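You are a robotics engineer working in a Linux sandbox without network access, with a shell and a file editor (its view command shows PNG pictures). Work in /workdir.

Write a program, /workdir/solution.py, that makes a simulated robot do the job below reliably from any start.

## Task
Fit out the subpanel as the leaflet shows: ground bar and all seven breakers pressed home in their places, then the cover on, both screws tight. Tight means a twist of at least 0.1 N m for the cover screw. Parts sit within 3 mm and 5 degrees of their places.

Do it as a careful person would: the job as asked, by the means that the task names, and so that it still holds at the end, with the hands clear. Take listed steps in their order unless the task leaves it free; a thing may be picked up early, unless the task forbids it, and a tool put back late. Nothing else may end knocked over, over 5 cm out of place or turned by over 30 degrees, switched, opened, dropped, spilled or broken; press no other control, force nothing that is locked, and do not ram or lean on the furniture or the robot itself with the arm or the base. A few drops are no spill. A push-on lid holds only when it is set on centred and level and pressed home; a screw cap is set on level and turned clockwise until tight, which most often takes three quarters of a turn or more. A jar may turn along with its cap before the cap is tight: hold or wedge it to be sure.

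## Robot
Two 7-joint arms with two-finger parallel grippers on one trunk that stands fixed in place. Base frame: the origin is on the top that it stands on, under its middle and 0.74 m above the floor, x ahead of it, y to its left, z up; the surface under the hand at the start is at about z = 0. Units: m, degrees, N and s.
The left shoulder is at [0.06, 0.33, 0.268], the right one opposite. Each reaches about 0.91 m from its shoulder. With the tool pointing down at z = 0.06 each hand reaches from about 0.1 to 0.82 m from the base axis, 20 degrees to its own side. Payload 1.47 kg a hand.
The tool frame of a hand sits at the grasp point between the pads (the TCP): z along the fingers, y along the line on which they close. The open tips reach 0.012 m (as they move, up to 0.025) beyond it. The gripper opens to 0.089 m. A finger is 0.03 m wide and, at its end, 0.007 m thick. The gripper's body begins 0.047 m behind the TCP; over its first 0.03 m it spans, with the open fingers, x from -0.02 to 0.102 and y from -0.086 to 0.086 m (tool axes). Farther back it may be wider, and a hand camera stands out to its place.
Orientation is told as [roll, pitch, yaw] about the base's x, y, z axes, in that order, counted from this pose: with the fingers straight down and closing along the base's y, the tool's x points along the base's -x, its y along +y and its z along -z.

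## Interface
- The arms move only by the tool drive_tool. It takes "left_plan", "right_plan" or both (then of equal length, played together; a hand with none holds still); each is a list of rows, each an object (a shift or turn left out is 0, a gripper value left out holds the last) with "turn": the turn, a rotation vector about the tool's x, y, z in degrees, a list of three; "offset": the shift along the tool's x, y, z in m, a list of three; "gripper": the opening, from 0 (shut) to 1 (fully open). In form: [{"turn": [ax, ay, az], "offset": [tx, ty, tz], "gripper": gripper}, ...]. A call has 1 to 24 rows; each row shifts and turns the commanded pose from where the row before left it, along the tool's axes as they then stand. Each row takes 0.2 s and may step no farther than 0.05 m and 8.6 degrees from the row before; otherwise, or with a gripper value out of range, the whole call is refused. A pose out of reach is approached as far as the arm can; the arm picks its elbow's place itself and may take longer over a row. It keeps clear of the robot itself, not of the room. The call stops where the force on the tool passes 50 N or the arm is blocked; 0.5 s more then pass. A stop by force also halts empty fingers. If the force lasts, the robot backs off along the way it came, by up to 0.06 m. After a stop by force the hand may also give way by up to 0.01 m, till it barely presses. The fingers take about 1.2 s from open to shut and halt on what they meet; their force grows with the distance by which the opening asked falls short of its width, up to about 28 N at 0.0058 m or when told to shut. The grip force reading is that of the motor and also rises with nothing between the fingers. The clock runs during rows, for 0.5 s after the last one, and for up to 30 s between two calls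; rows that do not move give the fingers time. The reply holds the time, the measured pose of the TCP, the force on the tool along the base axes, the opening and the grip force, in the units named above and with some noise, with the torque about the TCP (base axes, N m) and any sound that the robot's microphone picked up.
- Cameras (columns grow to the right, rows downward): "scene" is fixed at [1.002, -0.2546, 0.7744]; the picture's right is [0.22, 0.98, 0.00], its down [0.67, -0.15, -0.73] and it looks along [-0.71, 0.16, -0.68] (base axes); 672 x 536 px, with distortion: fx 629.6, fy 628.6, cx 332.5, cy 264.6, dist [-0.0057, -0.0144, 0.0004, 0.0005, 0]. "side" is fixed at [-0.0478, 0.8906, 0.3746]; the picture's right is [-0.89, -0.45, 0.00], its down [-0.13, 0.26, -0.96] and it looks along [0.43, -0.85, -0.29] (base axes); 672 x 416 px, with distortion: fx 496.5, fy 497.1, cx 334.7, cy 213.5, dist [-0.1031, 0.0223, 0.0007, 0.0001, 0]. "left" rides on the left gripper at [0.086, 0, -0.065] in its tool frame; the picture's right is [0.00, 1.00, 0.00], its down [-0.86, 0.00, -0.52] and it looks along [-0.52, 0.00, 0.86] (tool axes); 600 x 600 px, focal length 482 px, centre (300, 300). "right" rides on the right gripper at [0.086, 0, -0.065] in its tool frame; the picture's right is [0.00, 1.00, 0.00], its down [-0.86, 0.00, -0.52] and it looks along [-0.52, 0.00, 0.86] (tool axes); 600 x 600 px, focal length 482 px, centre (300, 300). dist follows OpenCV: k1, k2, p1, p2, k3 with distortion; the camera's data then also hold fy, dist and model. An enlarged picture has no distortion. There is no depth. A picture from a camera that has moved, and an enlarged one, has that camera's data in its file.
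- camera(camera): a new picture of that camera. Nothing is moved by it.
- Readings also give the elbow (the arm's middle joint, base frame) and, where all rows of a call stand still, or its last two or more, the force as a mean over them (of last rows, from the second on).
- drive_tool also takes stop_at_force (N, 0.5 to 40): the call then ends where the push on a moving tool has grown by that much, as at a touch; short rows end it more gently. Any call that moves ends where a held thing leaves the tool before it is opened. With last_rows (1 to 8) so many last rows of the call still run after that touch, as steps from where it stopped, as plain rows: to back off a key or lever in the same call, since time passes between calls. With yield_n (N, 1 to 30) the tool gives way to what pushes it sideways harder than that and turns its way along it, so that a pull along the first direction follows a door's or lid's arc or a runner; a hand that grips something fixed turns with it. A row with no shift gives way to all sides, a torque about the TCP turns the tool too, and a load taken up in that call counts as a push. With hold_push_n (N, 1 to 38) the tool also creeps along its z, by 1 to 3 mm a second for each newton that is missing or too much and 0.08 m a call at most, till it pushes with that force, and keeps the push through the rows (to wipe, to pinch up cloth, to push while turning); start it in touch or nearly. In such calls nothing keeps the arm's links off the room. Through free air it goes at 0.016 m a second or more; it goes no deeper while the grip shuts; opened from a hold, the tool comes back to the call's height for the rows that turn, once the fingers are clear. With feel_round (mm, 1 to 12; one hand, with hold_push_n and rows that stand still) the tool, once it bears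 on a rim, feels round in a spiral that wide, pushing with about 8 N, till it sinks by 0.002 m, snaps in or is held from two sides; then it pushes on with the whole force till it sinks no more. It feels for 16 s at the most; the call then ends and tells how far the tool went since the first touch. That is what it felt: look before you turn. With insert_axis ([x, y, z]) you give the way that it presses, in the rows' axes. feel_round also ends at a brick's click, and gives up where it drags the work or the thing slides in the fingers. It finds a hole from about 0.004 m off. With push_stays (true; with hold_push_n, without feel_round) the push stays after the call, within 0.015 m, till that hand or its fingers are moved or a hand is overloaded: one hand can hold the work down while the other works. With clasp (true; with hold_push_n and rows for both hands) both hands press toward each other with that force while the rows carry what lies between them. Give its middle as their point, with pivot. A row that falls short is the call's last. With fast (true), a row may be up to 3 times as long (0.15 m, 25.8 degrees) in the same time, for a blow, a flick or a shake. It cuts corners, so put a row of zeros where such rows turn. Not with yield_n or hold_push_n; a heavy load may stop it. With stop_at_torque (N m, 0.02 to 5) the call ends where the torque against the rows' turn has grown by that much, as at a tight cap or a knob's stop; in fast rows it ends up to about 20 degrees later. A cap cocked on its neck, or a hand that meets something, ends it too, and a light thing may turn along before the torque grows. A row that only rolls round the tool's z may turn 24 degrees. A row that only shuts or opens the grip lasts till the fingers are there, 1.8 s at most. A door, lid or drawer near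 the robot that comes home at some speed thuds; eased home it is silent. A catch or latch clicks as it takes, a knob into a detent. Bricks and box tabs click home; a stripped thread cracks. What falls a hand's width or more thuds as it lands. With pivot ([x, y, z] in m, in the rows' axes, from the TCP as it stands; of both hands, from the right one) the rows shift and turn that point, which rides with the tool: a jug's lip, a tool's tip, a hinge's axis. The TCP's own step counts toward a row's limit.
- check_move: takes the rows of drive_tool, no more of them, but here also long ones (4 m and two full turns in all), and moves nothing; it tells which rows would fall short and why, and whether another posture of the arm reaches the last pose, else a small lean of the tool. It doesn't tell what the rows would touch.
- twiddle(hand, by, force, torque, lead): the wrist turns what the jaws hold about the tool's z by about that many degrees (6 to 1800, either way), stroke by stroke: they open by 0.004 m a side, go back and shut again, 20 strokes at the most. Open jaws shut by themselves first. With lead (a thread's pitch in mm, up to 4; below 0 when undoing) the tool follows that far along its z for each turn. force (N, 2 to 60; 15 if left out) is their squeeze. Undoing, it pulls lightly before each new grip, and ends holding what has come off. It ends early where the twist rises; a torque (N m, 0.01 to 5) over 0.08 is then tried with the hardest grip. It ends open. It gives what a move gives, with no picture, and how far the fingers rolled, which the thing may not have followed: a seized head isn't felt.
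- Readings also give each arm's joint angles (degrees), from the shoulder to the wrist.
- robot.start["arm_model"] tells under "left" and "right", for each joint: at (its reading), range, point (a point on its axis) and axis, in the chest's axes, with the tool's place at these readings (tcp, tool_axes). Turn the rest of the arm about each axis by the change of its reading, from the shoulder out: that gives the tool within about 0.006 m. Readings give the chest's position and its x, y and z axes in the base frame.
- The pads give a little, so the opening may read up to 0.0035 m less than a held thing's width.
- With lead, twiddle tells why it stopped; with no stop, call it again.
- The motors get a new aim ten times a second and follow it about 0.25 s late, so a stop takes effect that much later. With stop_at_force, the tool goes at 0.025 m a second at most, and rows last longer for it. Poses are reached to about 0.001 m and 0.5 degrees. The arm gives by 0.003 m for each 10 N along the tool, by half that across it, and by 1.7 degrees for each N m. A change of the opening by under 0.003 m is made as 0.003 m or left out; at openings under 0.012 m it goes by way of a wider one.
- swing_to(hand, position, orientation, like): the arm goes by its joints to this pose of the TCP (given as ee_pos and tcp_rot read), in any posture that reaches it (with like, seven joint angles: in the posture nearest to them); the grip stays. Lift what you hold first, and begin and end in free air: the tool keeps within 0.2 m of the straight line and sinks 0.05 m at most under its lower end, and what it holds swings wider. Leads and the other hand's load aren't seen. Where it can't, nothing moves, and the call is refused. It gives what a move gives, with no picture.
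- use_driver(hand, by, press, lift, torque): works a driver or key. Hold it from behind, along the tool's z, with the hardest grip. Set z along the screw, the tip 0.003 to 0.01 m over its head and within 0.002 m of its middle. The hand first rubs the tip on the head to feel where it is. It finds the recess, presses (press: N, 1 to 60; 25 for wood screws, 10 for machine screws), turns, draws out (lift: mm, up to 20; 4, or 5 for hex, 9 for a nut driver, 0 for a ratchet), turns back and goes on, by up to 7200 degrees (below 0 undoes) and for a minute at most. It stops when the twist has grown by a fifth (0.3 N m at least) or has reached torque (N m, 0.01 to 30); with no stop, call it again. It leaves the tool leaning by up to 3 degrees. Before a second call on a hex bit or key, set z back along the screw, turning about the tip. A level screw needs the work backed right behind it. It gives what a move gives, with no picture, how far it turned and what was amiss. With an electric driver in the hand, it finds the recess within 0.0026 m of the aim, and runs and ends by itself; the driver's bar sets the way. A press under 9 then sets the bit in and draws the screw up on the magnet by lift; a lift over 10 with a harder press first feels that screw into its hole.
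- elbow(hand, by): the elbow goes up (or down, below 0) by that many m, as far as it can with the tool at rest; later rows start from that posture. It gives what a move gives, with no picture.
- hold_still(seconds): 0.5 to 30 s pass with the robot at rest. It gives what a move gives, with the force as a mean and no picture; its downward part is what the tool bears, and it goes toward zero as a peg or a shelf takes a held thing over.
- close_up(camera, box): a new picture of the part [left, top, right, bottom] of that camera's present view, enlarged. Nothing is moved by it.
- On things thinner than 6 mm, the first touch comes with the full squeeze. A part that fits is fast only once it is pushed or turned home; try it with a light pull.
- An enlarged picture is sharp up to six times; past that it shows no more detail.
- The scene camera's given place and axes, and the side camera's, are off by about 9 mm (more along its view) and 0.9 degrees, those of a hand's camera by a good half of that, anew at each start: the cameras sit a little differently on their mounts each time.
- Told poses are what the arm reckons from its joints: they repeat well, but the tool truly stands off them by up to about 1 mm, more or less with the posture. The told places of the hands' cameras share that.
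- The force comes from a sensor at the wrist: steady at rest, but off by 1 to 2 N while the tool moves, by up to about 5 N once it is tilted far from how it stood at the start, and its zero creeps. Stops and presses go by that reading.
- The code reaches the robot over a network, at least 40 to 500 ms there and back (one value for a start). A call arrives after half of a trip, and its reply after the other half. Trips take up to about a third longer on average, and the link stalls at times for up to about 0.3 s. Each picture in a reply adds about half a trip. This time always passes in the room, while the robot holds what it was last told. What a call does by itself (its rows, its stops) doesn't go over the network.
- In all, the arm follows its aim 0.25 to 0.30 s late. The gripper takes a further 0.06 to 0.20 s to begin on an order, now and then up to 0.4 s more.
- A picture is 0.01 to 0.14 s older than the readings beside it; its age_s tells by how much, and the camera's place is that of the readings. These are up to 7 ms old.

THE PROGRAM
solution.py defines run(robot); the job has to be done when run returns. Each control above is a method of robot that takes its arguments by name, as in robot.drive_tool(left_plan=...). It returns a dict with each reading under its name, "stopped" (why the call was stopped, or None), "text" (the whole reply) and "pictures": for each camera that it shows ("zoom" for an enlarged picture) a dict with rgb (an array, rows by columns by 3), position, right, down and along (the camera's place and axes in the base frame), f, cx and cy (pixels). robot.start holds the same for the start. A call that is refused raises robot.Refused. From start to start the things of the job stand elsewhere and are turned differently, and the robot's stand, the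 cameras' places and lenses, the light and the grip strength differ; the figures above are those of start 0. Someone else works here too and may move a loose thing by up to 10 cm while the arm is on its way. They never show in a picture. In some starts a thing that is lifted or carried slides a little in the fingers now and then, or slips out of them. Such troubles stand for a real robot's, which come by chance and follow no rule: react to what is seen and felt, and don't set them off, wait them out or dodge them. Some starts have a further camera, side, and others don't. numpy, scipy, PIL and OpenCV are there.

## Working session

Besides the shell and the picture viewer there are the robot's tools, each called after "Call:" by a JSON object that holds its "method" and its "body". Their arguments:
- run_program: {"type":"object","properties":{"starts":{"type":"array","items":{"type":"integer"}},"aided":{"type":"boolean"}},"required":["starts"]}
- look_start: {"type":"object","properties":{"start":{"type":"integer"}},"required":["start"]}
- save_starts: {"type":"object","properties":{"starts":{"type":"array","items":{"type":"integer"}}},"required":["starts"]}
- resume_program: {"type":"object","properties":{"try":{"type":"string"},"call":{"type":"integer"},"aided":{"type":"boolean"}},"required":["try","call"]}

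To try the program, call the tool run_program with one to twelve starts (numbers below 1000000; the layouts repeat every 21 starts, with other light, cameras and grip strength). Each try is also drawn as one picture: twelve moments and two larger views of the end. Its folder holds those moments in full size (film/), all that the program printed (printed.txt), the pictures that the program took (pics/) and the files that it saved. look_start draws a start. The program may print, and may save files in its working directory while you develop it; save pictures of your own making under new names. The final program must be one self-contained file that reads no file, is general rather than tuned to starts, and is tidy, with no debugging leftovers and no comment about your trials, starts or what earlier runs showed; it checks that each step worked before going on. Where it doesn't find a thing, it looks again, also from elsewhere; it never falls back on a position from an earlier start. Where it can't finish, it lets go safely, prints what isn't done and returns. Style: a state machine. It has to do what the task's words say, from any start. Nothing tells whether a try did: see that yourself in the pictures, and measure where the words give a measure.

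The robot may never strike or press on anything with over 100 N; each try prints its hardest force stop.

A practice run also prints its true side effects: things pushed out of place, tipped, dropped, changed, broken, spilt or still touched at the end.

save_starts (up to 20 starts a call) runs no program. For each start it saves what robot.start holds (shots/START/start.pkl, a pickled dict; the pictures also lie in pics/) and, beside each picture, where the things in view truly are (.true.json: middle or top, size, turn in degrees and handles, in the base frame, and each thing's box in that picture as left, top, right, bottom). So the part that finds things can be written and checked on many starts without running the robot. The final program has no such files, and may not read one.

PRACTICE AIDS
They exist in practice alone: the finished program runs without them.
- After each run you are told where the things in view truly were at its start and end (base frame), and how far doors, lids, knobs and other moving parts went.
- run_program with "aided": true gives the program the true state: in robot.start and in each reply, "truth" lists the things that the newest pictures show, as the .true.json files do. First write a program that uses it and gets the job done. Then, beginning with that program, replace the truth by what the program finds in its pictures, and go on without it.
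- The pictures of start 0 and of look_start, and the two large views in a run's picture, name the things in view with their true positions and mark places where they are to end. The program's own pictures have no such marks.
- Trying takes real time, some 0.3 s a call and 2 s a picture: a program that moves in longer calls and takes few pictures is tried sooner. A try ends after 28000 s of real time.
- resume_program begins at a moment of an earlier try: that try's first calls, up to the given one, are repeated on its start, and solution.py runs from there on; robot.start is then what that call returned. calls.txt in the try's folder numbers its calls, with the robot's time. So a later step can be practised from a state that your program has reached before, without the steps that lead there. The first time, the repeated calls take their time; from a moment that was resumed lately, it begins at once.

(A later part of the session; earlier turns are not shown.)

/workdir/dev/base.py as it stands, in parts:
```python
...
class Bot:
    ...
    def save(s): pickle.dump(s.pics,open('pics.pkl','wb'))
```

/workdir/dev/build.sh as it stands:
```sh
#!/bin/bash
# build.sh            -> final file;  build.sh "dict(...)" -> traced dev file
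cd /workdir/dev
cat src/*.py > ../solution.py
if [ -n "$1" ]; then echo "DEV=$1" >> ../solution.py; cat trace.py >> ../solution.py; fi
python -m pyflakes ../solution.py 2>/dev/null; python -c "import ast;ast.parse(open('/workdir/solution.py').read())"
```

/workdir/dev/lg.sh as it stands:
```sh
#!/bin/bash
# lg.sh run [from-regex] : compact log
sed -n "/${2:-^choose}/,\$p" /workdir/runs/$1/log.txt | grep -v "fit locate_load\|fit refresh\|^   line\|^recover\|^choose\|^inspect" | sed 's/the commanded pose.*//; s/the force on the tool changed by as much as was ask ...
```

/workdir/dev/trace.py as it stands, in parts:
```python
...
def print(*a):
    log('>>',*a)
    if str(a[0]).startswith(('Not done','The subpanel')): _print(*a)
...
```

```bash
cd /workdir; ls runs | tail -40 | tr '\n' ' '; echo; for r in runs/02[4-7]_*; do echo $r $(grep -c '^>> The' $r/log.txt) $(grep -n '^>> The cover' -A1 $r/log.txt | tail -1); done; sed -n 1,32p dev/src/59_survey.py
```

```text
016_start20 017_start0 018_start0 019_start0 019_start1 019_start6 020_start3 021_start0 021_start1 021_start6 022_start0 022_start1 022_start6 023_start0 023_start1 023_start6 024_start0 024_start1 024_start10 024_start14 024_start20 024_start4 025_start0 026_start1 026_start20 026_start24 026_start25 026_start27 026_start31 026_start35 026_start4 026_start40 027_start21 027_start22 027_start23 027_start25 027_start29 027_start31 027_start32 027_start38 
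runs/024_start0 10 663-choose call 538 t 868 cpu 75
runs/024_start1 10 536-choose call 469 t 896 cpu 67
runs/024_start10 0
runs/024_start14 1
runs/024_start20 10 702-choose call 588 t 1026 cpu 73
runs/024_start4 9 667-choose call 568 t 1002 cpu 78
runs/025_start0 0
runs/026_start1 10 564-choose call 486 t 916 cpu 74
runs/026_start20 10 637-choose call 527 t 944 cpu 87
runs/026_start24 0
runs/026_start25 0
runs/026_start27 9 679-choose call 597 t 921 cpu 76
runs/026_start31 0
runs/026_start35 0
runs/026_start4 10 711-choose call 595 t 1019 cpu 80
runs/026_start40 8
runs/027_start21 0
runs/027_start22 0
runs/027_start23 0
runs/027_start25 0
runs/027_start29 0
runs/027_start31 0
runs/027_start32 0
runs/027_start38 0
# ------------------------------------------------------------------------------------------------
# Looking round
# ------------------------------------------------------------------------------------------------

def go_and_see(hands, target, away, **options):
    """Bring the camera that gets there best to a view of the target. Gives its hand, or None."""
    for hand in hands:
        if hand.opening < 0.07:
            hand.grip(OPEN)
    views = [(*hand.viewpoint(np.asarray(target, float), away, **options), hand) for hand in hands]
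    for cost, posture, hand in sorted(views, key=lambda view: view[0]):
        with contextlib.suppress(Refusal):
            if np.isfinite(cost):
                hand.travel(posture)
                return hand
    return None


def view_of(hands, target, away, **options):
    """The same, from farther off if need be."""
    return go_and_see(hands, target, away, **options) or go_and_see(hands, target, away + 0.1, **options)


def views_round(hands, target, away, span=None):
    """Up to three pictures of a place from well apart; with a `span`, enlarged to that width."""
    shots, yaws = [], np.arange(0, 360, 30)
    for slanting in (True, True, True, False):
        options = {"slants": (25, 15, 35), "yaws": yaws} if slanting else {"slants": (0, -15, 45)}
        hand = len(shots) < 3 and view_of(hands, target, away, **options)
        if hand:
            shots.append(hand.look(target, span) if span else hand.look())
            yaws = yaws[np.cos(np.radians(yaws + 90 - heading(hand.tool[:3, 1]))) < 0.3]
```

```bash
cd /workdir/dev; sed -i 's/fit locate_load\\|fit refresh/fit locate_load\\|fit confirm\\|fit find\\|fit refresh/' lg.sh; ./build.sh "dict(setbacks=6,stop=lambda job,name:name=='regrip')"
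```

```text
(no output)
```

Call:
{"method": "run_program", "body": {"starts": [21]}}

```text
start 21: the program ran to its end; ended at 171 s after 76 calls; force stops 0; side effects: pb bar is still touched; picture: runs/028_start21/film.png
truly, at the start (base frame, m): steel cover middle [0.38, -0.362, 0.011], turned -92.0 degrees; red double breaker middle [0.446, 0.112, 0.027], turned -174.0 degrees; yellow breaker middle [0.346, 0.17, 0.013], turned -94.0 degrees; yellow breaker middle [0.121, 0.165, 0.013], turned 101.0 degrees; blue breaker middle [0.097, -0.103, 0.013], turned 48.0 degrees; green breaker middle [0.222, 0.183, 0.013], turned -159.0 degrees; yellow breaker middle [0.221, 0.288, 0.035], turned -74.0 degrees; blue breaker middle [0.213, 0.381, 0.013], turned -139.0 degrees; ground bar middle [0.342, 0.304, 0.006], turned 69.0 degrees; cover screw middle [0.475, 0.036, 0.004], turned -5.0 degrees; cover screw middle [0.261, 0.107, 0.004], turned 39.0 degrees; subpanel leaflet middle [0.6, -0.035, 0.133], turned -91.0 degrees; subpanel screwdriver middle [0.215, -0.126, 0.015], turned -76.0 degrees; screw block middle [0.208, 0.068, 0.007], turned -90.0 degrees
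truly, at the end (base frame, m): steel cover middle [0.38, -0.362, 0.011], turned -92.0 degrees; red double breaker middle [0.446, 0.112, 0.027], turned -174.0 degrees; yellow breaker middle [0.346, 0.17, 0.013], turned -94.0 degrees; yellow breaker middle [0.121, 0.165, 0.013], turned 101.0 degrees; blue breaker middle [0.097, -0.103, 0.013], turned 48.0 degrees; green breaker middle [0.222, 0.183, 0.013], turned -159.0 degrees; yellow breaker middle [0.221, 0.288, 0.035], turned -74.0 degrees; blue breaker middle [0.213, 0.381, 0.013], turned -139.0 degrees; ground bar middle [0.44, 0.306, 0.086], turned 87.0 degrees; cover screw middle [0.475, 0.036, 0.004], turned -5.0 degrees; cover screw middle [0.261, 0.107, 0.004], turned 39.0 degrees; blue handwheel middle [0.31, -0.537, 0.01], turned -90.0 degrees; red handwheel middle [0.24, -0.537, 0.01], turned -90.0 degrees; red handwheel middle [0.38, -0.537, 0.01], turned -90.0 degrees; bonnet nut middle [0.31, -0.607, 0.008], turned -90.0 degrees; bonnet nut middle [0.24, -0.607, 0.008], turned -90.0 degrees
dev stop
```

```bash
cd /workdir/dev; ./build.sh "dict(setbacks=7)"
```

```text
(no output)
```

Call:
{"method": "run_program", "body": {"starts": [21,22,23,25,29,31,32,38]}}

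```text
start 21: the program ran to its end; ended at 1641 s after 742 calls; force stops 0; side effects: none; picture: runs/029_start21/film.png
truly, at the start (base frame, m): steel cover middle [0.38, -0.362, 0.011], turned -92.0 degrees; red double breaker middle [0.446, 0.112, 0.027], turned -174.0 degrees; yellow breaker middle [0.346, 0.17, 0.013], turned -94.0 degrees; yellow breaker middle [0.121, 0.165, 0.013], turned 101.0 degrees; blue breaker middle [0.097, -0.103, 0.013], turned 48.0 degrees; green breaker middle [0.222, 0.183, 0.013], turned -159.0 degrees; yellow breaker middle [0.221, 0.288, 0.035], turned -74.0 degrees; blue breaker middle [0.213, 0.381, 0.013], turned -139.0 degrees; ground bar middle [0.342, 0.304, 0.006], turned 69.0 degrees; cover screw middle [0.475, 0.036, 0.004], turned -5.0 degrees; cover screw middle [0.261, 0.107, 0.004], turned 39.0 degrees; subpanel leaflet middle [0.6, -0.035, 0.133], turned -91.0 degrees; subpanel screwdriver middle [0.215, -0.126, 0.015], turned -76.0 degrees; screw block middle [0.208, 0.068, 0.007], turned -90.0 degrees
truly, at the end (base frame, m): steel cover middle [0.345, -0.06, 0.069], turned -90.0 degrees; red double breaker middle [0.345, 0.024, 0.047], turned -90.0 degrees; yellow breaker middle [0.345, -0.018, 0.047], turned -90.0 degrees; yellow breaker middle [0.345, -0.13, 0.047], turned -90.0 degrees; blue breaker middle [0.345, -0.074, 0.047], turned -90.0 degrees; green breaker middle [0.345, -0.102, 0.047], turned -90.0 degrees; yellow breaker middle [0.345, -0.046, 0.047], turned -90.0 degrees; blue breaker middle [0.345, -0.158, 0.047], turned -90.0 degrees; ground bar middle [0.283, -0.06, 0.038], turned 90.0 degrees; cover screw middle [0.276, 0.065, 0.052], turned 143.0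 degrees; cover screw middle [0.414, -0.184, 0.055], turned 0.0 degrees; blue handwheel middle [0.31, -0.537, 0.01], turned -90.0 degrees; red handwheel middle [0.24, -0.537, 0.01], turned -90.0 degrees; red handwheel middle [0.38, -0.537, 0.01], turned -90.0 degrees; bonnet nut middle [0.31, -0.607, 0.008], turned -90.0 degrees; bonnet nut middle [0.24, -0.607, 0.008], turned -90.0 degrees
The subpanel is fitted out.

start 22: the program ran to its end; ended at 1581 s after 717 calls; force stops 0; side effects: none; picture: runs/029_start22/film.png
truly, at the start (base frame, m): steel cover middle [0.327, -0.083, 0.011], turned -168.0 degrees; red double breaker middle [0.472, 0.193, 0.027], turned 97.0 degrees; yellow breaker middle [0.126, 0.643, 0.013], turned -57.0 degrees; yellow breaker middle [0.401, 0.602, 0.013], turned 123.0 degrees; blue breaker middle [0.374, 0.462, 0.013], turned -82.0 degrees; green breaker middle [0.47, 0.35, 0.013], turned -154.0 degrees; yellow breaker middle [0.602, 0.555, 0.013], turned 141.0 degrees; blue breaker middle [0.277, 0.532, 0.013], turned -73.0 degrees; ground bar middle [0.473, 0.524, 0.008], turned -78.0 degrees; cover screw middle [0.288, 0.419, 0.004], turned -39.0 degrees; cover screw middle [0.304, 0.057, 0.004], turned 167.0 degrees; subpanel leaflet middle [0.624, 0.24, 0.133], turned -90.0 degrees; blue handwheel middle [0.45, -0.237, 0.01], turned -90.0 degrees; rubber mallet middle [0.81, -0.22, 0.169], turned 90.0 degrees; red handwheel middle [0.38, -0.237, 0.01], turned -90.0 degrees; subpanel screwdriver middle [0.206, 0.143, 0.015], turned -60.0 degrees
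truly, at the end (base frame, m): steel cover middle [0.346, 0.24, 0.069], turned -90.0 degrees; red double breaker middle [0.345, 0.324, 0.047], turned -90.0 degrees; yellow breaker middle [0.345, 0.17, 0.047], turned -90.0 degrees; yellow breaker middle [0.345, 0.254, 0.047], turned -90.0 degrees; blue breaker middle [0.345, 0.226, 0.047], turned -90.0 degrees; green breaker middle [0.345, 0.198, 0.047], turned -90.0 degrees; yellow breaker middle [0.345, 0.282, 0.047], turned -90.0 degrees; blue breaker middle [0.345, 0.142, 0.047], turned -90.0 degrees; ground bar middle [0.283, 0.24, 0.038], turned -90.0 degrees; cover screw middle [0.276, 0.364, 0.052], turned -93.0 degrees; cover screw middle [0.414, 0.115, 0.052], turned 122.0 degrees; water manifold middle [0.331, -0.64, 0.039], turned -90.0 degrees; valve cartridge middle [0.315, -0.382, 0.028], turned -90.0 degrees; valve cartridge middle [0.255, -0.382, 0.028], turned -90.0 degrees; valve cartridge middle [0.375, -0.382, 0.028], turned -90.0 degrees; cartridge block middle [0.345, -0.382, 0.007], turned -90.0 degrees
The subpanel is fitted out.

start 23: the program ran to its end; ended at 1759 s after 745 calls; force stops 0; side effects: none; picture: runs/029_start23/film.png
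truly, at the start (base frame, m): steel cover middle [0.366, 0.033, 0.011], turned -176.0 degrees; red double breaker middle [0.461, 0.496, 0.027], turned -4.0 degrees; yellow breaker middle [0.32, 0.616, 0.013], turned -105.0 degrees; yellow breaker middle [0.47, 0.61, 0.013], turned 109.0 degrees; blue breaker middle [0.341, 0.735, 0.013], turned -165.0 degrees; green breaker middle [0.601, 0.626, 0.013], turned -147.0 degrees; yellow breaker middle [0.181, 0.699, 0.013], turned 102.0 degrees; blue breaker middle [0.025, 0.502, 0.013], turned 138.0 degrees; ground bar middle [0.459, 0.736, 0.006], turned -64.0 degrees; cover screw middle [0.527, 0.673, 0.004], turned 19.0 degrees; cover screw middle [0.138, 0.437, 0.004], turned 122.0 degrees; blue handwheel middle [0.45, -0.137, 0.01], turned -90.0 degrees; red handwheel middle [0.38, -0.137, 0.01], turned -90.0 degrees; rubber mallet middle [0.81, -0.12, 0.169], turned 90.0 degrees; blue handwheel middle [0.31, -0.137, 0.01], turned -90.0 degrees; bonnet nut middle [0.45, -0.207, 0.008], turned -90.0 degrees
truly, at the end (base frame, m): steel cover middle [0.345, 0.34, 0.069], turned -90.0 degrees; red double breaker middle [0.345, 0.424, 0.047], turned -90.0 degrees; yellow breaker middle [0.345, 0.354, 0.047], turned -90.0 degrees; yellow breaker middle [0.345, 0.382, 0.047], turned -90.0 degrees; blue breaker middle [0.345, 0.326, 0.047], turned -90.0 degrees; green breaker middle [0.345, 0.298, 0.047], turned -90.0 degrees; yellow breaker middle [0.345, 0.27, 0.047], turned -90.0 degrees; blue breaker middle [0.345, 0.242, 0.047], turned -90.0 degrees; ground bar middle [0.283, 0.34, 0.038], turned -90.0 degrees; cover screw middle [0.276, 0.465, 0.052], turned 53.0 degrees; cover screw middle [0.413, 0.216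, 0.052], turned 156.0 degrees; water manifold middle [0.331, -0.54, 0.039], turned -90.0 degrees; screw block middle [0.208, 0.468, 0.007], turned -90.0 degrees; manifold leaflet middle [0.614, -0.54, 0.133], turned -90.0 degrees; valve cartridge middle [0.315, -0.282, 0.028], turned -90.0 degrees; valve cartridge middle [0.255, -0.282, 0.028], turned -90.0 degrees
The subpanel is fitted out.

start 25: the program ran to its end; ended at 1536 s after 674 calls; force stops 1, the hardest at 91 N; side effects: none; picture: runs/029_start25/film.png
truly, at the start (base frame, m): steel cover middle [0.319, 0.102, 0.011], turned -5.0 degrees; red double breaker middle [0.24, 0.816, 0.027], turned -3.0 degrees; yellow breaker middle [0.073, 0.653, 0.013], turned 24.0 degrees; yellow breaker middle [0.357, 0.824, 0.013], turned -28.0 degrees; blue breaker middle [0.109, 0.82, 0.013], turned -48.0 degrees; green breaker middle [0.479, 0.477, 0.013], turned 45.0 degrees; yellow breaker middle [0.231, 0.7, 0.013], turned 39.0 degrees; blue breaker middle [0.342, 0.657, 0.035], turned 100.0 degrees; ground bar middle [0.527, 0.742, 0.006], turned 61.0 degrees; cover screw middle [0.417, 0.723, 0.004], turned 139.0 degrees; cover screw middle [0.474, 0.602, 0.004], turned 1.0 degrees; red handwheel middle [0.38, -0.037, 0.01], turned -90.0 degrees; blue handwheel middle [0.45, -0.037, 0.01], turned -90.0 degrees; blue handwheel middle [0.31, -0.037, 0.01], turned -90.0 degrees; bonnet nut middle [0.38, -0.107, 0.008], turned -90.0 degrees; bonnet nut middle [0.45, -0.107, 0.008], turned -90.0 degrees
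truly, at the end (base frame, m): steel cover middle [0.345, 0.439, 0.069], turned -90.0 degrees; red double breaker middle [0.345, 0.524, 0.047], turned -90.0 degrees; yellow breaker middle [0.345, 0.37, 0.047], turned -90.0 degrees; yellow breaker middle [0.345, 0.482, 0.047], turned -90.0 degrees; blue breaker middle [0.345, 0.342, 0.047], turned -90.0 degrees; green breaker middle [0.345, 0.398, 0.047], turned -90.0 degrees; yellow breaker middle [0.345, 0.454, 0.047], turned -90.0 degrees; blue breaker middle [0.345, 0.426, 0.047], turned -90.0 degrees; ground bar middle [0.283, 0.44, 0.038], turned 90.0 degrees; cover screw middle [0.276, 0.565, 0.052], turned -70.0 degrees; cover screw middle [0.413, 0.316, 0.052], turned 158.0 degrees; water manifold middle [0.331, -0.44, 0.039], turned -90.0 degrees; screw block middle [0.208, 0.568, 0.007], turned -90.0 degrees; subpanel screwdriver middle [0.171, 0.348, 0.015], turned -99.0 degrees; gauge block middle [0.315, -0.79, 0.008], turned -90.0 degrees; manifold leaflet middle [0.614, -0.44, 0.133], turned -90.0 degrees
The subpanel is fitted out.

start 29: the program ran to its end; ended at 1547 s after 688 calls; force stops 0; side effects: none; picture: runs/029_start29/film.png
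truly, at the start (base frame, m): steel cover middle [0.324, 0.008, 0.011], turned -180.0 degrees; red double breaker middle [0.376, 0.705, 0.027], turned -103.0 degrees; yellow breaker middle [0.283, 0.569, 0.013], turned 175.0 degrees; yellow breaker middle [0.492, 0.715, 0.013], turned -174.0 degrees; blue breaker middle [0.261, 0.76, 0.013], turned -131.0 degrees; green breaker middle [0.068, 0.498, 0.013], turned 55.0 degrees; yellow breaker middle [0.442, 0.591, 0.013], turned -1.0 degrees; blue breaker middle [0.236, 0.664, 0.013], turned 3.0 degrees; ground bar middle [0.452, 0.434, 0.006], turned 79.0 degrees; cover screw middle [0.13, 0.625, 0.004], turned -97.0 degrees; cover screw middle [0.398, 0.524, 0.004], turned 123.0 degrees; subpanel leaflet middle [0.585, 0.267, 0.133], turned -89.0 degrees; red handwheel middle [0.38, -0.137, 0.01], turned -90.0 degrees; blue handwheel middle [0.45, -0.137, 0.01], turned -90.0 degrees; blue handwheel middle [0.31, -0.137, 0.01], turned -90.0 degrees; red handwheel middle [0.24, -0.137, 0.01], turned -90.0 degrees
truly, at the end (base frame, m): steel cover middle [0.344, 0.341, 0.069], turned -90.0 degrees; red double breaker middle [0.345, 0.424, 0.047], turned -90.0 degrees; yellow breaker middle [0.345, 0.354, 0.047], turned -90.0 degrees; yellow breaker middle [0.345, 0.27, 0.047], turned -90.0 degrees; blue breaker middle [0.345, 0.242, 0.047], turned -90.0 degrees; green breaker middle [0.345, 0.298, 0.047], turned -90.0 degrees; yellow breaker middle [0.345, 0.382, 0.047], turned -90.0 degrees; blue breaker middle [0.345, 0.326, 0.047], turned -90.0 degrees; ground bar middle [0.283, 0.34, 0.038], turned 90.0 degrees; cover screw middle [0.276, 0.465, 0.052], turned 25.0 degrees; cover screw middle [0.414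, 0.215, 0.052], turned -67.0 degrees; water manifold middle [0.331, -0.54, 0.039], turned -90.0 degrees; screw block middle [0.208, 0.468, 0.007], turned -90.0 degrees; manifold leaflet middle [0.614, -0.54, 0.133], turned -90.0 degrees; valve cartridge middle [0.315, -0.282, 0.028], turned -90.0 degrees; valve cartridge middle [0.255, -0.282, 0.028], turned -90.0 degrees
The subpanel is fitted out.

start 31: the program ran to its end; ended at 1739 s after 756 calls; force stops 0; side effects: none; picture: runs/029_start31/film.png
truly, at the start (base frame, m): steel cover middle [0.38, -0.3, 0.011], turned -172.0 degrees; red double breaker middle [0.588, 0.343, 0.027], turned 63.0 degrees; yellow breaker middle [0.13, 0.036, 0.013], turned -89.0 degrees; yellow breaker middle [0.213, 0.372, 0.013], turned -147.0 degrees; blue breaker middle [0.446, 0.347, 0.013], turned -97.0 degrees; green breaker middle [0.092, 0.193, 0.013], turned 71.0 degrees; yellow breaker middle [0.221, 0.26, 0.013], turned 22.0 degrees; blue breaker middle [0.357, 0.464, 0.013], turned 1.0 degrees; ground bar middle [0.315, 0.326, 0.006], turned 79.0 degrees; cover screw middle [0.136, 0.108, 0.004], turned -101.0 degrees; cover screw middle [0.368, 0.362, 0.004], turned 119.0 degrees; subpanel leaflet middle [0.615, 0.049, 0.133], turned -91.0 degrees; subpanel screwdriver middle [0.22, -0.046, 0.015], turned -88.0 degrees
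truly, at the end (base frame, m): steel cover middle [0.38, -0.3, 0.011], turned -172.0 degrees; red double breaker middle [0.588, 0.343, 0.027], turned 63.0 degrees; yellow breaker middle [0.13, 0.036, 0.013], turned -89.0 degrees; yellow breaker middle [0.213, 0.372, 0.013], turned -147.0 degrees; blue breaker middle [0.446, 0.347, 0.013], turned -97.0 degrees; green breaker middle [0.092, 0.193, 0.013], turned 71.0 degrees; yellow breaker middle [0.221, 0.26, 0.013], turned 22.0 degrees; blue breaker middle [0.357, 0.464, 0.013], turned 1.0 degrees; ground bar middle [0.295, -0.032, 0.028], turned 66.0 degrees; cover screw middle [0.136, 0.108, 0.004], turned -101.0 degrees; cover screw middle [0.368, 0.362, 0.004], turned 119.0 degrees; valve cartridge middle [0.315, -0.582, 0.028], turned -90.0 degrees; valve cartridge middle [0.255, -0.582, 0.028], turned -90.0 degrees; valve cartridge middle [0.375, -0.582, 0.028], turned -90.0 degrees; bonnet nut middle [0.31, -0.507, 0.008], turned -90.0 degrees; cartridge block middle [0.345, -0.582, 0.007], turned -90.0 degrees
dev stop

start 32: the program ran to its end; ended at 1444 s after 676 calls; force stops 0; side effects: none; picture: runs/029_start32/film.png
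truly, at the start (base frame, m): steel cover middle [0.283, -0.366, 0.011], turned 176.0 degrees; red double breaker middle [0.448, 0.312, 0.027], turned -65.0 degrees; yellow breaker middle [0.033, 0.148, 0.013], turned -82.0 degrees; yellow breaker middle [0.204, 0.269, 0.013], turned -89.0 degrees; blue breaker middle [0.128, -0.065, 0.013], turned 145.0 degrees; green breaker middle [0.235, 0.376, 0.013], turned 137.0 degrees; yellow breaker middle [0.644, 0.282, 0.013], turned 96.0 degrees; blue breaker middle [0.367, 0.154, 0.013], turned 50.0 degrees; ground bar middle [0.532, 0.199, 0.006], turned 9.0 degrees; cover screw middle [0.477, 0.04, 0.004], turned -94.0 degrees; cover screw middle [0.128, 0.165, 0.004], turned 0.0 degrees; subpanel leaflet middle [0.62, -0.061, 0.133], turned -89.0 degrees; subpanel screwdriver middle [0.223, -0.119, 0.015], turned -89.0 degrees; screw block middle [0.208, 0.068, 0.007], turned -90.0 degrees
truly, at the end (base frame, m): steel cover middle [0.344, -0.06, 0.069], turned -90.0 degrees; red double breaker middle [0.345, 0.024, 0.047], turned -90.0 degrees; yellow breaker middle [0.345, -0.13, 0.047], turned -90.0 degrees; yellow breaker middle [0.345, -0.046, 0.047], turned -90.0 degrees; blue breaker middle [0.345, -0.158, 0.047], turned -90.0 degrees; green breaker middle [0.345, -0.102, 0.047], turned -90.0 degrees; yellow breaker middle [0.345, -0.018, 0.047], turned -90.0 degrees; blue breaker middle [0.345, -0.074, 0.047], turned -90.0 degrees; ground bar middle [0.283, -0.06, 0.038], turned 90.0 degrees; cover screw middle [0.276, 0.065, 0.052], turned -80.0 degrees; cover screw middle [0.413, -0.184, 0.052], turned -135.0 degrees; blue handwheel middle [0.31, -0.537, 0.01], turned -90.0 degrees; red handwheel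 middle [0.24, -0.537, 0.01], turned -90.0 degrees; red handwheel middle [0.38, -0.537, 0.01], turned -90.0 degrees; bonnet nut middle [0.31, -0.607, 0.008], turned -90.0 degrees; bonnet nut middle [0.24, -0.607, 0.008], turned -90.0 degrees
The subpanel is fitted out.

start 38: the program ran to its end; ended at 1580 s after 750 calls; force stops 0; side effects: none; picture: runs/029_start38/film.png
truly, at the start (base frame, m): steel cover middle [0.339, 0.119, 0.011], turned 171.0 degrees; red double breaker middle [0.509, 0.697, 0.027], turned -174.0 degrees; yellow breaker middle [0.132, 0.768, 0.013], turned -12.0 degrees; yellow breaker middle [0.367, 0.792, 0.013], turned 59.0 degrees; blue breaker middle [0.339, 0.673, 0.013], turned 168.0 degrees; green breaker middle [0.247, 0.83, 0.013], turned 32.0 degrees; yellow breaker middle [0.233, 0.686, 0.013], turned 38.0 degrees; blue breaker middle [0.446, 0.602, 0.013], turned -80.0 degrees; ground bar middle [0.545, 0.824, 0.006], turned 116.0 degrees; cover screw middle [0.236, 0.611, 0.004], turned 115.0 degrees; cover screw middle [0.062, 0.636, 0.004], turned 104.0 degrees; blue handwheel middle [0.45, -0.037, 0.01], turned -90.0 degrees; red handwheel middle [0.38, -0.037, 0.01], turned -90.0 degrees; bonnet nut middle [0.45, -0.107, 0.008], turned -90.0 degrees; bonnet nut middle [0.38, -0.107, 0.008], turned -90.0 degrees; blue handwheel middle [0.31, -0.037, 0.01], turned -90.0 degrees
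truly, at the end (base frame, m): steel cover middle [0.346, 0.44, 0.069], turned -90.0 degrees; red double breaker middle [0.345, 0.524, 0.047], turned -90.0 degrees; yellow breaker middle [0.345, 0.454, 0.047], turned -90.0 degrees; yellow breaker middle [0.345, 0.37, 0.047], turned -90.0 degrees; blue breaker middle [0.345, 0.426, 0.047], turned -90.0 degrees; green breaker middle [0.345, 0.398, 0.047], turned -90.0 degrees; yellow breaker middle [0.345, 0.482, 0.047], turned -90.0 degrees; blue breaker middle [0.345, 0.342, 0.047], turned -90.0 degrees; ground bar middle [0.283, 0.44, 0.038], turned 90.0 degrees; cover screw middle [0.413, 0.316, 0.054], turned 125.0 degrees; cover screw middle [0.276, 0.565, 0.052], turned -88.0 degrees; water manifold middle [0.331, -0.44, 0.039], turned -90.0 degrees; screw block middle [0.208, 0.568, 0.007], turned -90.0 degrees; subpanel screwdriver middle [0.147, 0.451, 0.015], turned -92.0 degrees; gauge block middle [0.315, -0.79, 0.008], turned -90.0 degrees; manifold leaflet middle [0.614, -0.44, 0.133], turned -90.0 degrees
The subpanel is fitted out.
```

```bash
cd /workdir; cp -r dev/src dev/src_bak_run029
for s in 21 22 23 25 29 31 32 38; do echo "== $s"; grep '^>> Setback' runs/029_start$s/log.txt | cut -c1-150; grep 'twiddle\|height_of' runs/029_start$s/log.txt | cut -c1-420; done
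```

```text
== 21
>> Setback: the screw in the near corner has not come tight.
   height_of_screw 0.0035
   height_of_screw 0.0035
   [691] twiddle left {'by': 1800, 'force': 15, 'torque': 0.15, 'lead': 0.02} ['fingers rolled: 674.0', 'strokes: 7'] F [-0.6, -0.2, 0.9] z 0.0851 o 0.0175
   [692] twiddle left {'by': 1800, 'force': 15, 'torque': 0.15, 'lead': 0.02} ['fingers rolled: 514.0', 'strokes: 8'] F [-0.9, -0.3, 0.4] z 0.0851 o 0.0168
   [693] twiddle left {'by': 1800, 'force': 15, 'torque': 0.15, 'lead': 0.02} ['fingers rolled: 590.0', 'strokes: 8'] F [-0.9, -0.4, 0.6] z 0.0853 o 0.0172
   height_of_screw 0.0
   [711] twiddle right {'by': 1800, 'force': 15, 'torque': 0.15, 'lead': 0.02} ['fingers rolled: 577.0', 'strokes: 9', 'stopped: the twist at the wrist rose to the torque asked for'] F [1.0, 1.7, 0.4] z 0.0852 o 0.0164
   height_of_screw -0.0005
   [729] twiddle right {'by': 1800, 'force': 15, 'torque': 0.15, 'lead': 0.02} ['fingers rolled: 700.0', 'strokes: 7'] F [1.5, 1.1, 1.1] z 0.0852 o 0.0175
   [730] twiddle right {'by': 1800, 'force': 15, 'torque': 0.15, 'lead': 0.02} ['fingers rolled: 404.0', 'strokes: 8', 'stopped: the twist at the wrist rose to the torque asked for'] F [0.6, 1.4, 0.9] z 0.0851 o 0.0168
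   height_of_screw 0.0
== 22
   height_of_screw 0.0055
   height_of_screw 0.0045000000000000005
   [681] twiddle left {'by': 1800, 'force': 15, 'torque': 0.15, 'lead': 0.02} ['fingers rolled: 742.0', 'strokes: 7'] F [-0.9, 0.2, 0.4] z 0.0854 o 0.0165
   [682] twiddle left {'by': 1800, 'force': 15, 'torque': 0.15, 'lead': 0.02} ['fingers rolled: 518.0', 'strokes: 9'] F [-0.4, 0.9, 1.0] z 0.0854 o 0.0167
   [683] twiddle left {'by': 1800, 'force': 15, 'torque': 0.15, 'lead': 0.02} ['fingers rolled: 728.0', 'strokes: 9', 'stopped: the twist at the wrist rose to the torque asked for'] F [-0.6, 0.6, 0.3] z 0.0856 o 0.0173
   height_of_screw -0.0005
   [703] twiddle right {'by': 1800, 'force': 15, 'torque': 0.15, 'lead': 0.02} ['fingers rolled: 711.0', 'strokes: 9'] F [0.0, -0.1, 0.4] z 0.086 o 0.0165
   [704] twiddle right {'by': 1800, 'force': 15, 'torque': 0.15, 'lead': 0.02} ['fingers rolled: 428.0', 'strokes: 9'] F [-0.1, 0.3, 0.5] z 0.0861 o 0.0167
   [705] twiddle right {'by': 1800, 'force': 15, 'torque': 0.15, 'lead': 0.02} ['fingers rolled: 785.0', 'strokes: 9', 'stopped: the twist at the wrist rose to the torque asked for'] F [-0.3, 0.0, 0.1] z 0.086 o 0.0173
   height_of_screw -0.0005
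== 23
>> Setback: the left hand was stopped: stopped in row 3 (left hand): the held thing left the tool; the commanded pose is now the measured one.
>> Setback: the left hand was stopped: stopped in row 1 (left hand): the held thing left the tool; the commanded pose is now the measured one.
>> Setback: the screw in the far corner has not come tight.
   height_of_screw 0.0045000000000000005
   height_of_screw 0.0045000000000000005
   [698] twiddle left {'by': 1800, 'force': 15, 'torque': 0.15, 'lead': 0.02} ['fingers rolled: 740.0', 'strokes: 8'] F [-0.6, 0.2, 0.1] z 0.0858 o 0.0163
   [699] twiddle left {'by': 1800, 'force': 15, 'torque': 0.15, 'lead': 0.02} ['fingers rolled: 498.0', 'strokes: 7'] F [-0.9, 0.2, 0.0] z 0.0858 o 0.0167
   [700] twiddle left {'by': 1800, 'force': 15, 'torque': 0.15, 'lead': 0.02} ['fingers rolled: 845.0', 'strokes: 8', 'stopped: the twist at the wrist rose to the torque asked for'] F [-0.5, 0.0, -0.1] z 0.0856 o 0.0173
   height_of_screw -0.0005
   [716] twiddle left {'by': 1800, 'force': 15, 'torque': 0.15, 'lead': 0.02} ['fingers rolled: 500.0', 'strokes: 9'] F [-0.4, 0.0, 0.2] z 0.0853 o 0.0163
   [717] twiddle left {'by': 1800, 'force': 15, 'torque': 0.15, 'lead': 0.02} ['fingers rolled: 482.0', 'strokes: 9'] F [-0.5, -0.5, 0.4] z 0.0853 o 0.0177
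   [718] twiddle left {'by': 1800, 'force': 15, 'torque': 0.15, 'lead': 0.02} ['fingers rolled: 810.0', 'strokes: 7'] F [-0.5, -0.5, 0.3] z 0.0853 o 0.0173
   height_of_screw -0.0005
   [733] twiddle left {'by': 1800, 'force': 15, 'torque': 0.15, 'lead': 0.02} ['fingers rolled: 142.0', 'strokes: 4', 'stopped: the twist at the wrist rose to the torque asked for'] F [-0.7, -0.2, 0.1] z 0.0852 o 0.0163
   height_of_screw -0.0005
== 25
   height_of_screw 0.0045000000000000005
   height_of_screw 0.005
   [642] twiddle left {'by': 1800, 'force': 15, 'torque': 0.15, 'lead': 0.02} ['fingers rolled: 707.0', 'strokes: 7'] F [0.2, 0.2, 1.2] z 0.0859 o 0.0175
   [643] twiddle left {'by': 1800, 'force': 15, 'torque': 0.15, 'lead': 0.02} ['fingers rolled: 660.0', 'strokes: 7'] F [-0.2, -0.2, 0.8] z 0.0857 o 0.0168
   [644] twiddle left {'by': 1800, 'force': 15, 'torque': 0.15, 'lead': 0.02} ['fingers rolled: 651.0', 'strokes: 11', 'stopped: the twist at the wrist rose to the torque asked for'] F [-0.1, -0.2, 0.8] z 0.086 o 0.0172
   height_of_screw -0.0005
   [660] twiddle left {'by': 1800, 'force': 15, 'torque': 0.15, 'lead': 0.02} ['fingers rolled: 862.0', 'strokes: 8'] F [-0.2, -0.6, 1.2] z 0.0858 o 0.0168
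   [661] twiddle left {'by': 1800, 'force': 15, 'torque': 0.15, 'lead': 0.02} ['fingers rolled: 692.0', 'strokes: 9'] F [0.0, -0.2, 1.1] z 0.0857 o 0.0175
   [662] twiddle left {'by': 1800, 'force': 15, 'torque': 0.15, 'lead': 0.02} ['fingers rolled: 414.0', 'strokes: 9', 'stopped: the twist at the wrist rose to the torque asked for'] F [-0.2, -0.1, 0.7] z 0.0859 o 0.0172
   height_of_screw -0.0005
== 29
   height_of_screw 0.004
   height_of_screw 0.0035
   [656] twiddle left {'by': 1800, 'force': 15, 'torque': 0.15, 'lead': 0.02} ['fingers rolled: 916.0', 'strokes: 7'] F [1.5, 1.0, -0.3] z 0.0856 o 0.0175
   [657] twiddle left {'by': 1800, 'force': 15, 'torque': 0.15, 'lead': 0.02} ['fingers rolled: 600.0', 'strokes: 7'] F [1.7, 0.9, -0.1] z 0.0852 o 0.0175
   [658] twiddle left {'by': 1800, 'force': 15, 'torque': 0.15, 'lead': 0.02} ['fingers rolled: 507.0', 'strokes: 7', 'stopped: the twist at the wrist rose to the torque asked for'] F [1.4, 0.8, -0.5] z 0.0851 o 0.0172
   height_of_screw -0.0005
   [674] twiddle left {'by': 1800, 'force': 15, 'torque': 0.15, 'lead': 0.02} ['fingers rolled: 816.0', 'strokes: 10'] F [1.6, 0.8, -0.1] z 0.0852 o 0.0165
   [675] twiddle left {'by': 1800, 'force': 15, 'torque': 0.15, 'lead': 0.02} ['fingers rolled: 429.0', 'strokes: 9'] F [1.3, 0.5, 0.6] z 0.0852 o 0.0175
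   [676] twiddle left {'by': 1800, 'force': 15, 'torque': 0.15, 'lead': 0.02} ['fingers rolled: 629.0', 'strokes: 10', 'stopped: the twist at the wrist rose to the torque asked for'] F [1.5, 1.0, -0.2] z 0.0853 o 0.0172
   height_of_screw -0.0005
== 31
>> Setback: the ground bar does not seem to sit on its holder.
>> Setback: the ground bar is not where it was seen.
>> Setback: no ground bar is in sight.
>> Setback: no ground bar is in sight.
>> Setback: no ground bar is in sight.
>> Setback: no ground bar is in sight.
>> Setback: no ground bar is in sight.
>> Setback: no ground bar is in sight.
== 32
   height_of_screw 0.0035
   height_of_screw 0.0035
   [641] twiddle left {'by': 1800, 'force': 15, 'torque': 0.15, 'lead': 0.02} ['fingers rolled: 870.0', 'strokes: 7'] F [0.5, 0.4, 0.5] z 0.0851 o 0.0163
   [642] twiddle left {'by': 1800, 'force': 15, 'torque': 0.15, 'lead': 0.02} ['fingers rolled: 540.0', 'strokes: 7'] F [0.0, 0.3, 0.1] z 0.0862 o 0.0175
   [643] twiddle left {'by': 1800, 'force': 15, 'torque': 0.15, 'lead': 0.02} ['fingers rolled: 637.0', 'strokes: 6', 'stopped: the twist at the wrist rose to the torque asked for'] F [0.0, 0.2, 0.1] z 0.0853 o 0.0163
   height_of_screw 0.0005
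   [661] twiddle right {'by': 1800, 'force': 15, 'torque': 0.15, 'lead': 0.02} ['fingers rolled: 833.0', 'strokes: 7'] F [1.1, 0.6, 0.3] z 0.0851 o 0.0163
   [662] twiddle right {'by': 1800, 'force': 15, 'torque': 0.15, 'lead': 0.02} ['fingers rolled: 750.0', 'strokes: 7'] F [0.6, 0.7, 0.6] z 0.0852 o 0.0175
   [663] twiddle right {'by': 1800, 'force': 15, 'torque': 0.15, 'lead': 0.02} ['fingers rolled: 593.0', 'strokes: 6', 'stopped: the twist at the wrist rose to the torque asked for'] F [0.8, 0.2, 0.2] z 0.0852 o 0.0173
   height_of_screw 0.0015
== 38
>> Setback: the right arm was stopped on its way: stopped (right hand): the held thing left the tool; the commanded pose is now the measured one.
>> Setback: the left hand was stopped: stopped in row 3 (left hand): the held thing left the tool; the commanded pose is now the measured one.
   height_of_screw 0.0035
   height_of_screw 0.0035
   [718] twiddle left {'by': 1800, 'force': 15, 'torque': 0.15, 'lead': 0.02} ['fingers rolled: 659.0', 'strokes: 9'] F [0.1, 0.2, 0.2] z 0.0852 o 0.0165
   [719] twiddle left {'by': 1800, 'force': 15, 'torque': 0.15, 'lead': 0.02} ['fingers rolled: 960.0', 'strokes: 6'] F [0.2, 0.6, 0.4] z 0.0853 o 0.0177
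   [720] twiddle left {'by': 1800, 'force': 15, 'torque': 0.15, 'lead': 0.02} ['fingers rolled: 569.0', 'strokes: 8', 'stopped: the twist at the wrist rose to the torque asked for'] F [0.0, 0.2, -0.3] z 0.0854 o 0.0171
   height_of_screw -0.0005
   [736] twiddle left {'by': 1800, 'force': 15, 'torque': 0.15, 'lead': 0.02} ['fingers rolled: 682.0', 'strokes: 9'] F [0.0, 0.0, 0.5] z 0.0851 o 0.0165
   [737] twiddle left {'by': 1800, 'force': 15, 'torque': 0.15, 'lead': 0.02} ['fingers rolled: 336.0', 'strokes: 8'] F [0.0, 0.1, 0.4] z 0.0851 o 0.0177
   [738] twiddle left {'by': 1800, 'force': 15, 'torque': 0.15, 'lead': 0.02} ['fingers rolled: 147.0', 'strokes: 3', 'stopped: the twist at the wrist rose to the torque asked for'] F [0.2, -0.1, 0.5] z 0.0851 o 0.0165
   height_of_screw -0.0005
```

```bash
cd /workdir; dev/lg.sh 029_start21 "^tighten" | cut -c1-220; ls runs/029_start21/pics | tail -14; ls runs/029_start21; grep -n "^7[23][0-9]\|^74" runs/029_start21/calls.txt | cut -c1-200 | tail -30
```

```text
tighten call 684 t 1170
   fit panel_in panel+ pic687 share 0.88 d[0.2 0.3 0.6] a0.1
   feel left left [ 0.  -0.7 -0.2] a0.2 F[-0.9 -0.2  0.1]
   [691] twiddle left {'by': 1800, 'force': 15, 'torque': 0.15, 'lead': 0.02} ['fingers rolled: 674.0', 'strokes: 7'] F [-0.6, -0.2, 0.9] z 0.0851 o 0.0175
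   [692] twiddle left {'by': 1800, 'force': 15, 'torque': 0.15, 'lead': 0.02} ['fingers rolled: 514.0', 'strokes: 8'] F [-0.9, -0.3, 0.4] z 0.0851 o 0.0168
   [693] twiddle left {'by': 1800, 'force': 15, 'torque': 0.15, 'lead': 0.02} ['fingers rolled: 590.0', 'strokes: 8'] F [-0.9, -0.4, 0.6] z 0.0853 o 0.0172
   fit panel_in panel+ pic698 share 0.79 d[0.1 0.6 0.5] a0.1
   fit panel_in panel+ pic702 share 0.87 d[-0.9 -0.8 -0.5] a0.2
   fit panel_in panel+ pic704 share 0.70 d[-1.3  0.1  1.6] a0.3
   height_of_screw 0.0
>> Setback: the screw in the near corner has not come tight.
tighten call 704 t 1384
   fit panel_in panel+ pic707 share 0.72 d[-0.7 -0.6 -0.5] a0.1
   feel right left [0.2 0.5 0.4] a0.1 F[0.3 1.4 0.5]
   [711] twiddle right {'by': 1800, 'force': 15, 'torque': 0.15, 'lead': 0.02} ['fingers rolled: 577.0', 'strokes: 9', 'stopped: the twist at the wrist rose to the torque asked for'] F [1.0,
   fit panel_in panel+ pic716 share 0.82 d[-0.7 -0.7 -0.5] a0.2
   fit panel_in panel+ pic720 share 0.80 d[-0.   0.5  0.3] a0.1
   fit panel_in panel+ pic722 share 0.79 d[-0.1  0.3  0.4] a0.1
   height_of_screw -0.0005
>> The screw in the near corner is tight.
tighten call 722 t 1484
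   fit panel_in panel+ pic725 share 0.74 d[ 0.1 -0.1  0.1] a0.2
   feel right left [-0.2 -0.3  0.5] a0.2 F[1.2 1.9 0.5]
   [729] twiddle right {'by': 1800, 'force': 15, 'torque': 0.15, 'lead': 0.02} ['fingers rolled: 700.0', 'strokes: 7'] F [1.5, 1.1, 1.1] z 0.0852 o 0.0175
   [730] twiddle right {'by': 1800, 'force': 15, 'torque': 0.15, 'lead': 0.02} ['fingers rolled: 404.0', 'strokes: 8', 'stopped: the twist at the wrist rose to the torque asked for'] F [0.6,
   fit panel_in panel+ pic735 share 0.90 d[-0.4 -0.1  0.1] a0.1
   fit panel_in panel+ pic738 share 0.83 d[0.3 0.5 0.4] a0.1
   fit panel_in panel+ pic740 share 0.68 d[-0.1  0.7  0.2] a0.0
   height_of_screw 0.0
>> The screw in the far corner is tight.
finish call 740 t 1634
>> The subpanel is fitted out.
773_zoom.json
773_zoom.png
777_zoom.json
777_zoom.png
779_zoom.json
779_zoom.png
782_zoom.json
782_zoom.png
793_zoom.json
793_zoom.png
796_zoom.json
796_zoom.png
798_zoom.json
798_zoom.png
calls.txt
film
film.png
log.txt
pics
printed.txt
snap.pkl
solution.py
start.pkl
trace.pkl
74:74 156.6 s camera
720:720 1480.8 s close_up
721:721 1483.7 s swing_to
722:722 1483.8 s close_up
723:723 1487.0 s drive_tool
724:724 1489.9 s swing_to
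725:725 1490.1 s close_up
726:726 1491.2 s drive_tool
727:727 1494.9 s drive_tool
728:728 1495.8 s drive_tool
729:729 1555.8 s twiddle
730:730 1620.0 s twiddle
731:731 1621.1 s drive_tool
732:732 1622.6 s drive_tool
733:733 1624.5 s drive_tool
734:734 1625.7 s swing_to
735:735 1625.9 s close_up
736:736 1628.3 s swing_to
737:737 1630.6 s swing_to
738:738 1630.8 s close_up
739:739 1633.5 s swing_to
740:740 1633.7 s close_up
741:741 1637.9 s swing_to
742:742 1640.8 s swing_to
```

View /workdir/runs/029_start21/film.png

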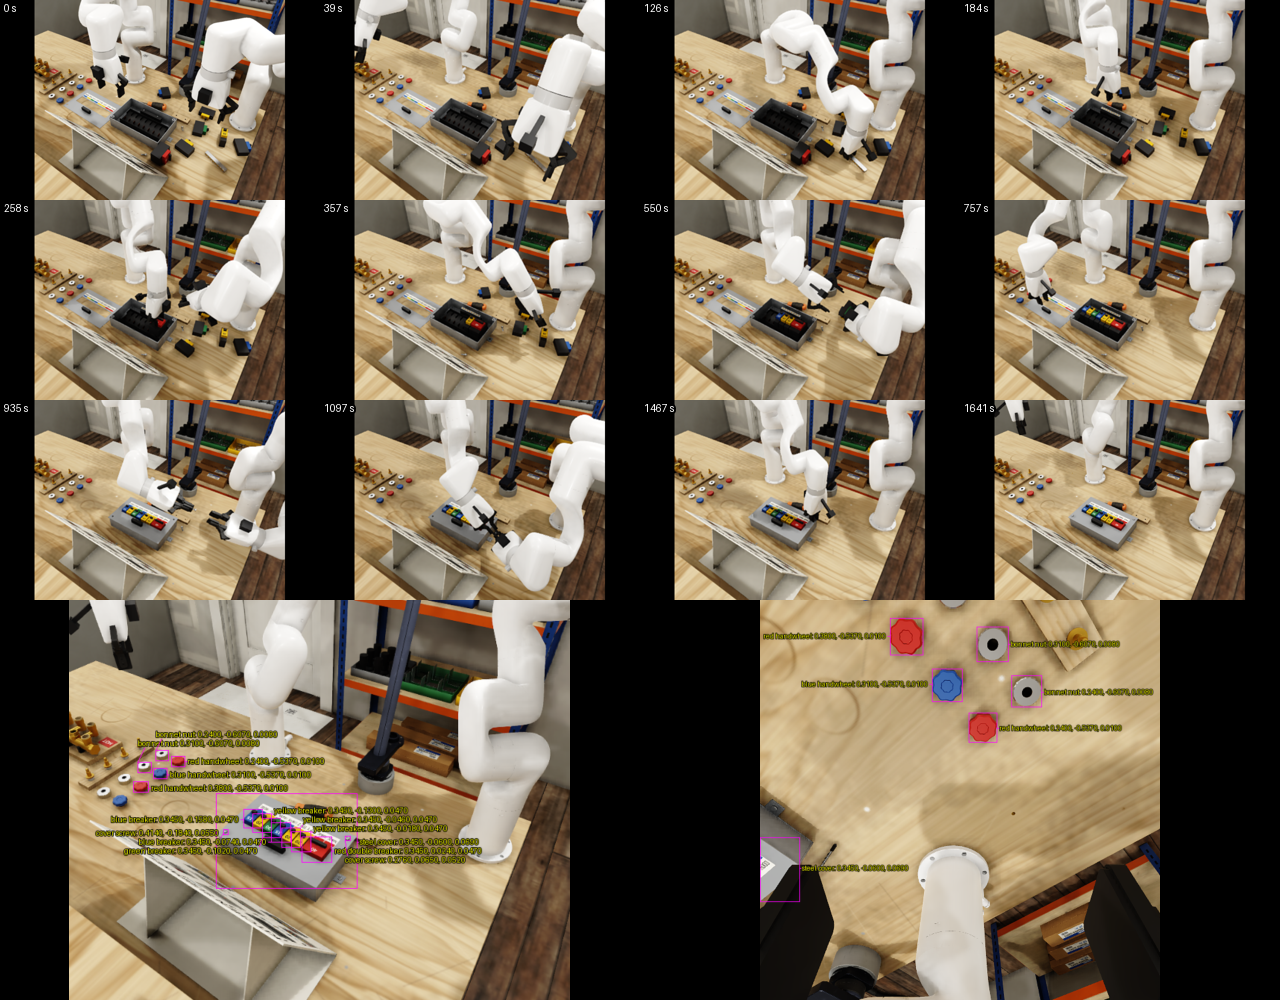

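```bash
cd /workdir; python -c "
from PIL import Image
import glob
fs=sorted(glob.glob('runs/029_start21/pics/*_zoom.png'))[-7:]
fs=fs[:3]+fs[4:]
gs=sorted(glob.glob('runs/029_start38/pics/*_zoom.png'))[-3:]
print(fs,gs)
W=Image.new('RGB',(1200,1200))
for k,f in enumerate(fs+gs):
    im=Image.open(f); w,h=im.size; im=im.crop((w*.25,h*.25,w*.75,h*.75)).resize((400,400),Image.LANCZOS); W.paste(im,(k%3*400,k//3*400))
W.save('v/a.png')"
```

```text
['runs/029_start21/pics/773_zoom.png', 'runs/029_start21/pics/777_zoom.png', 'runs/029_start21/pics/779_zoom.png', 'runs/029_start21/pics/793_zoom.png', 'runs/029_start21/pics/796_zoom.png', 'runs/029_start21/pics/798_zoom.png'] ['runs/029_start38/pics/804_zoom.png', 'runs/029_start38/pics/806_zoom.png', 'runs/029_start38/pics/808_zoom.png']
```

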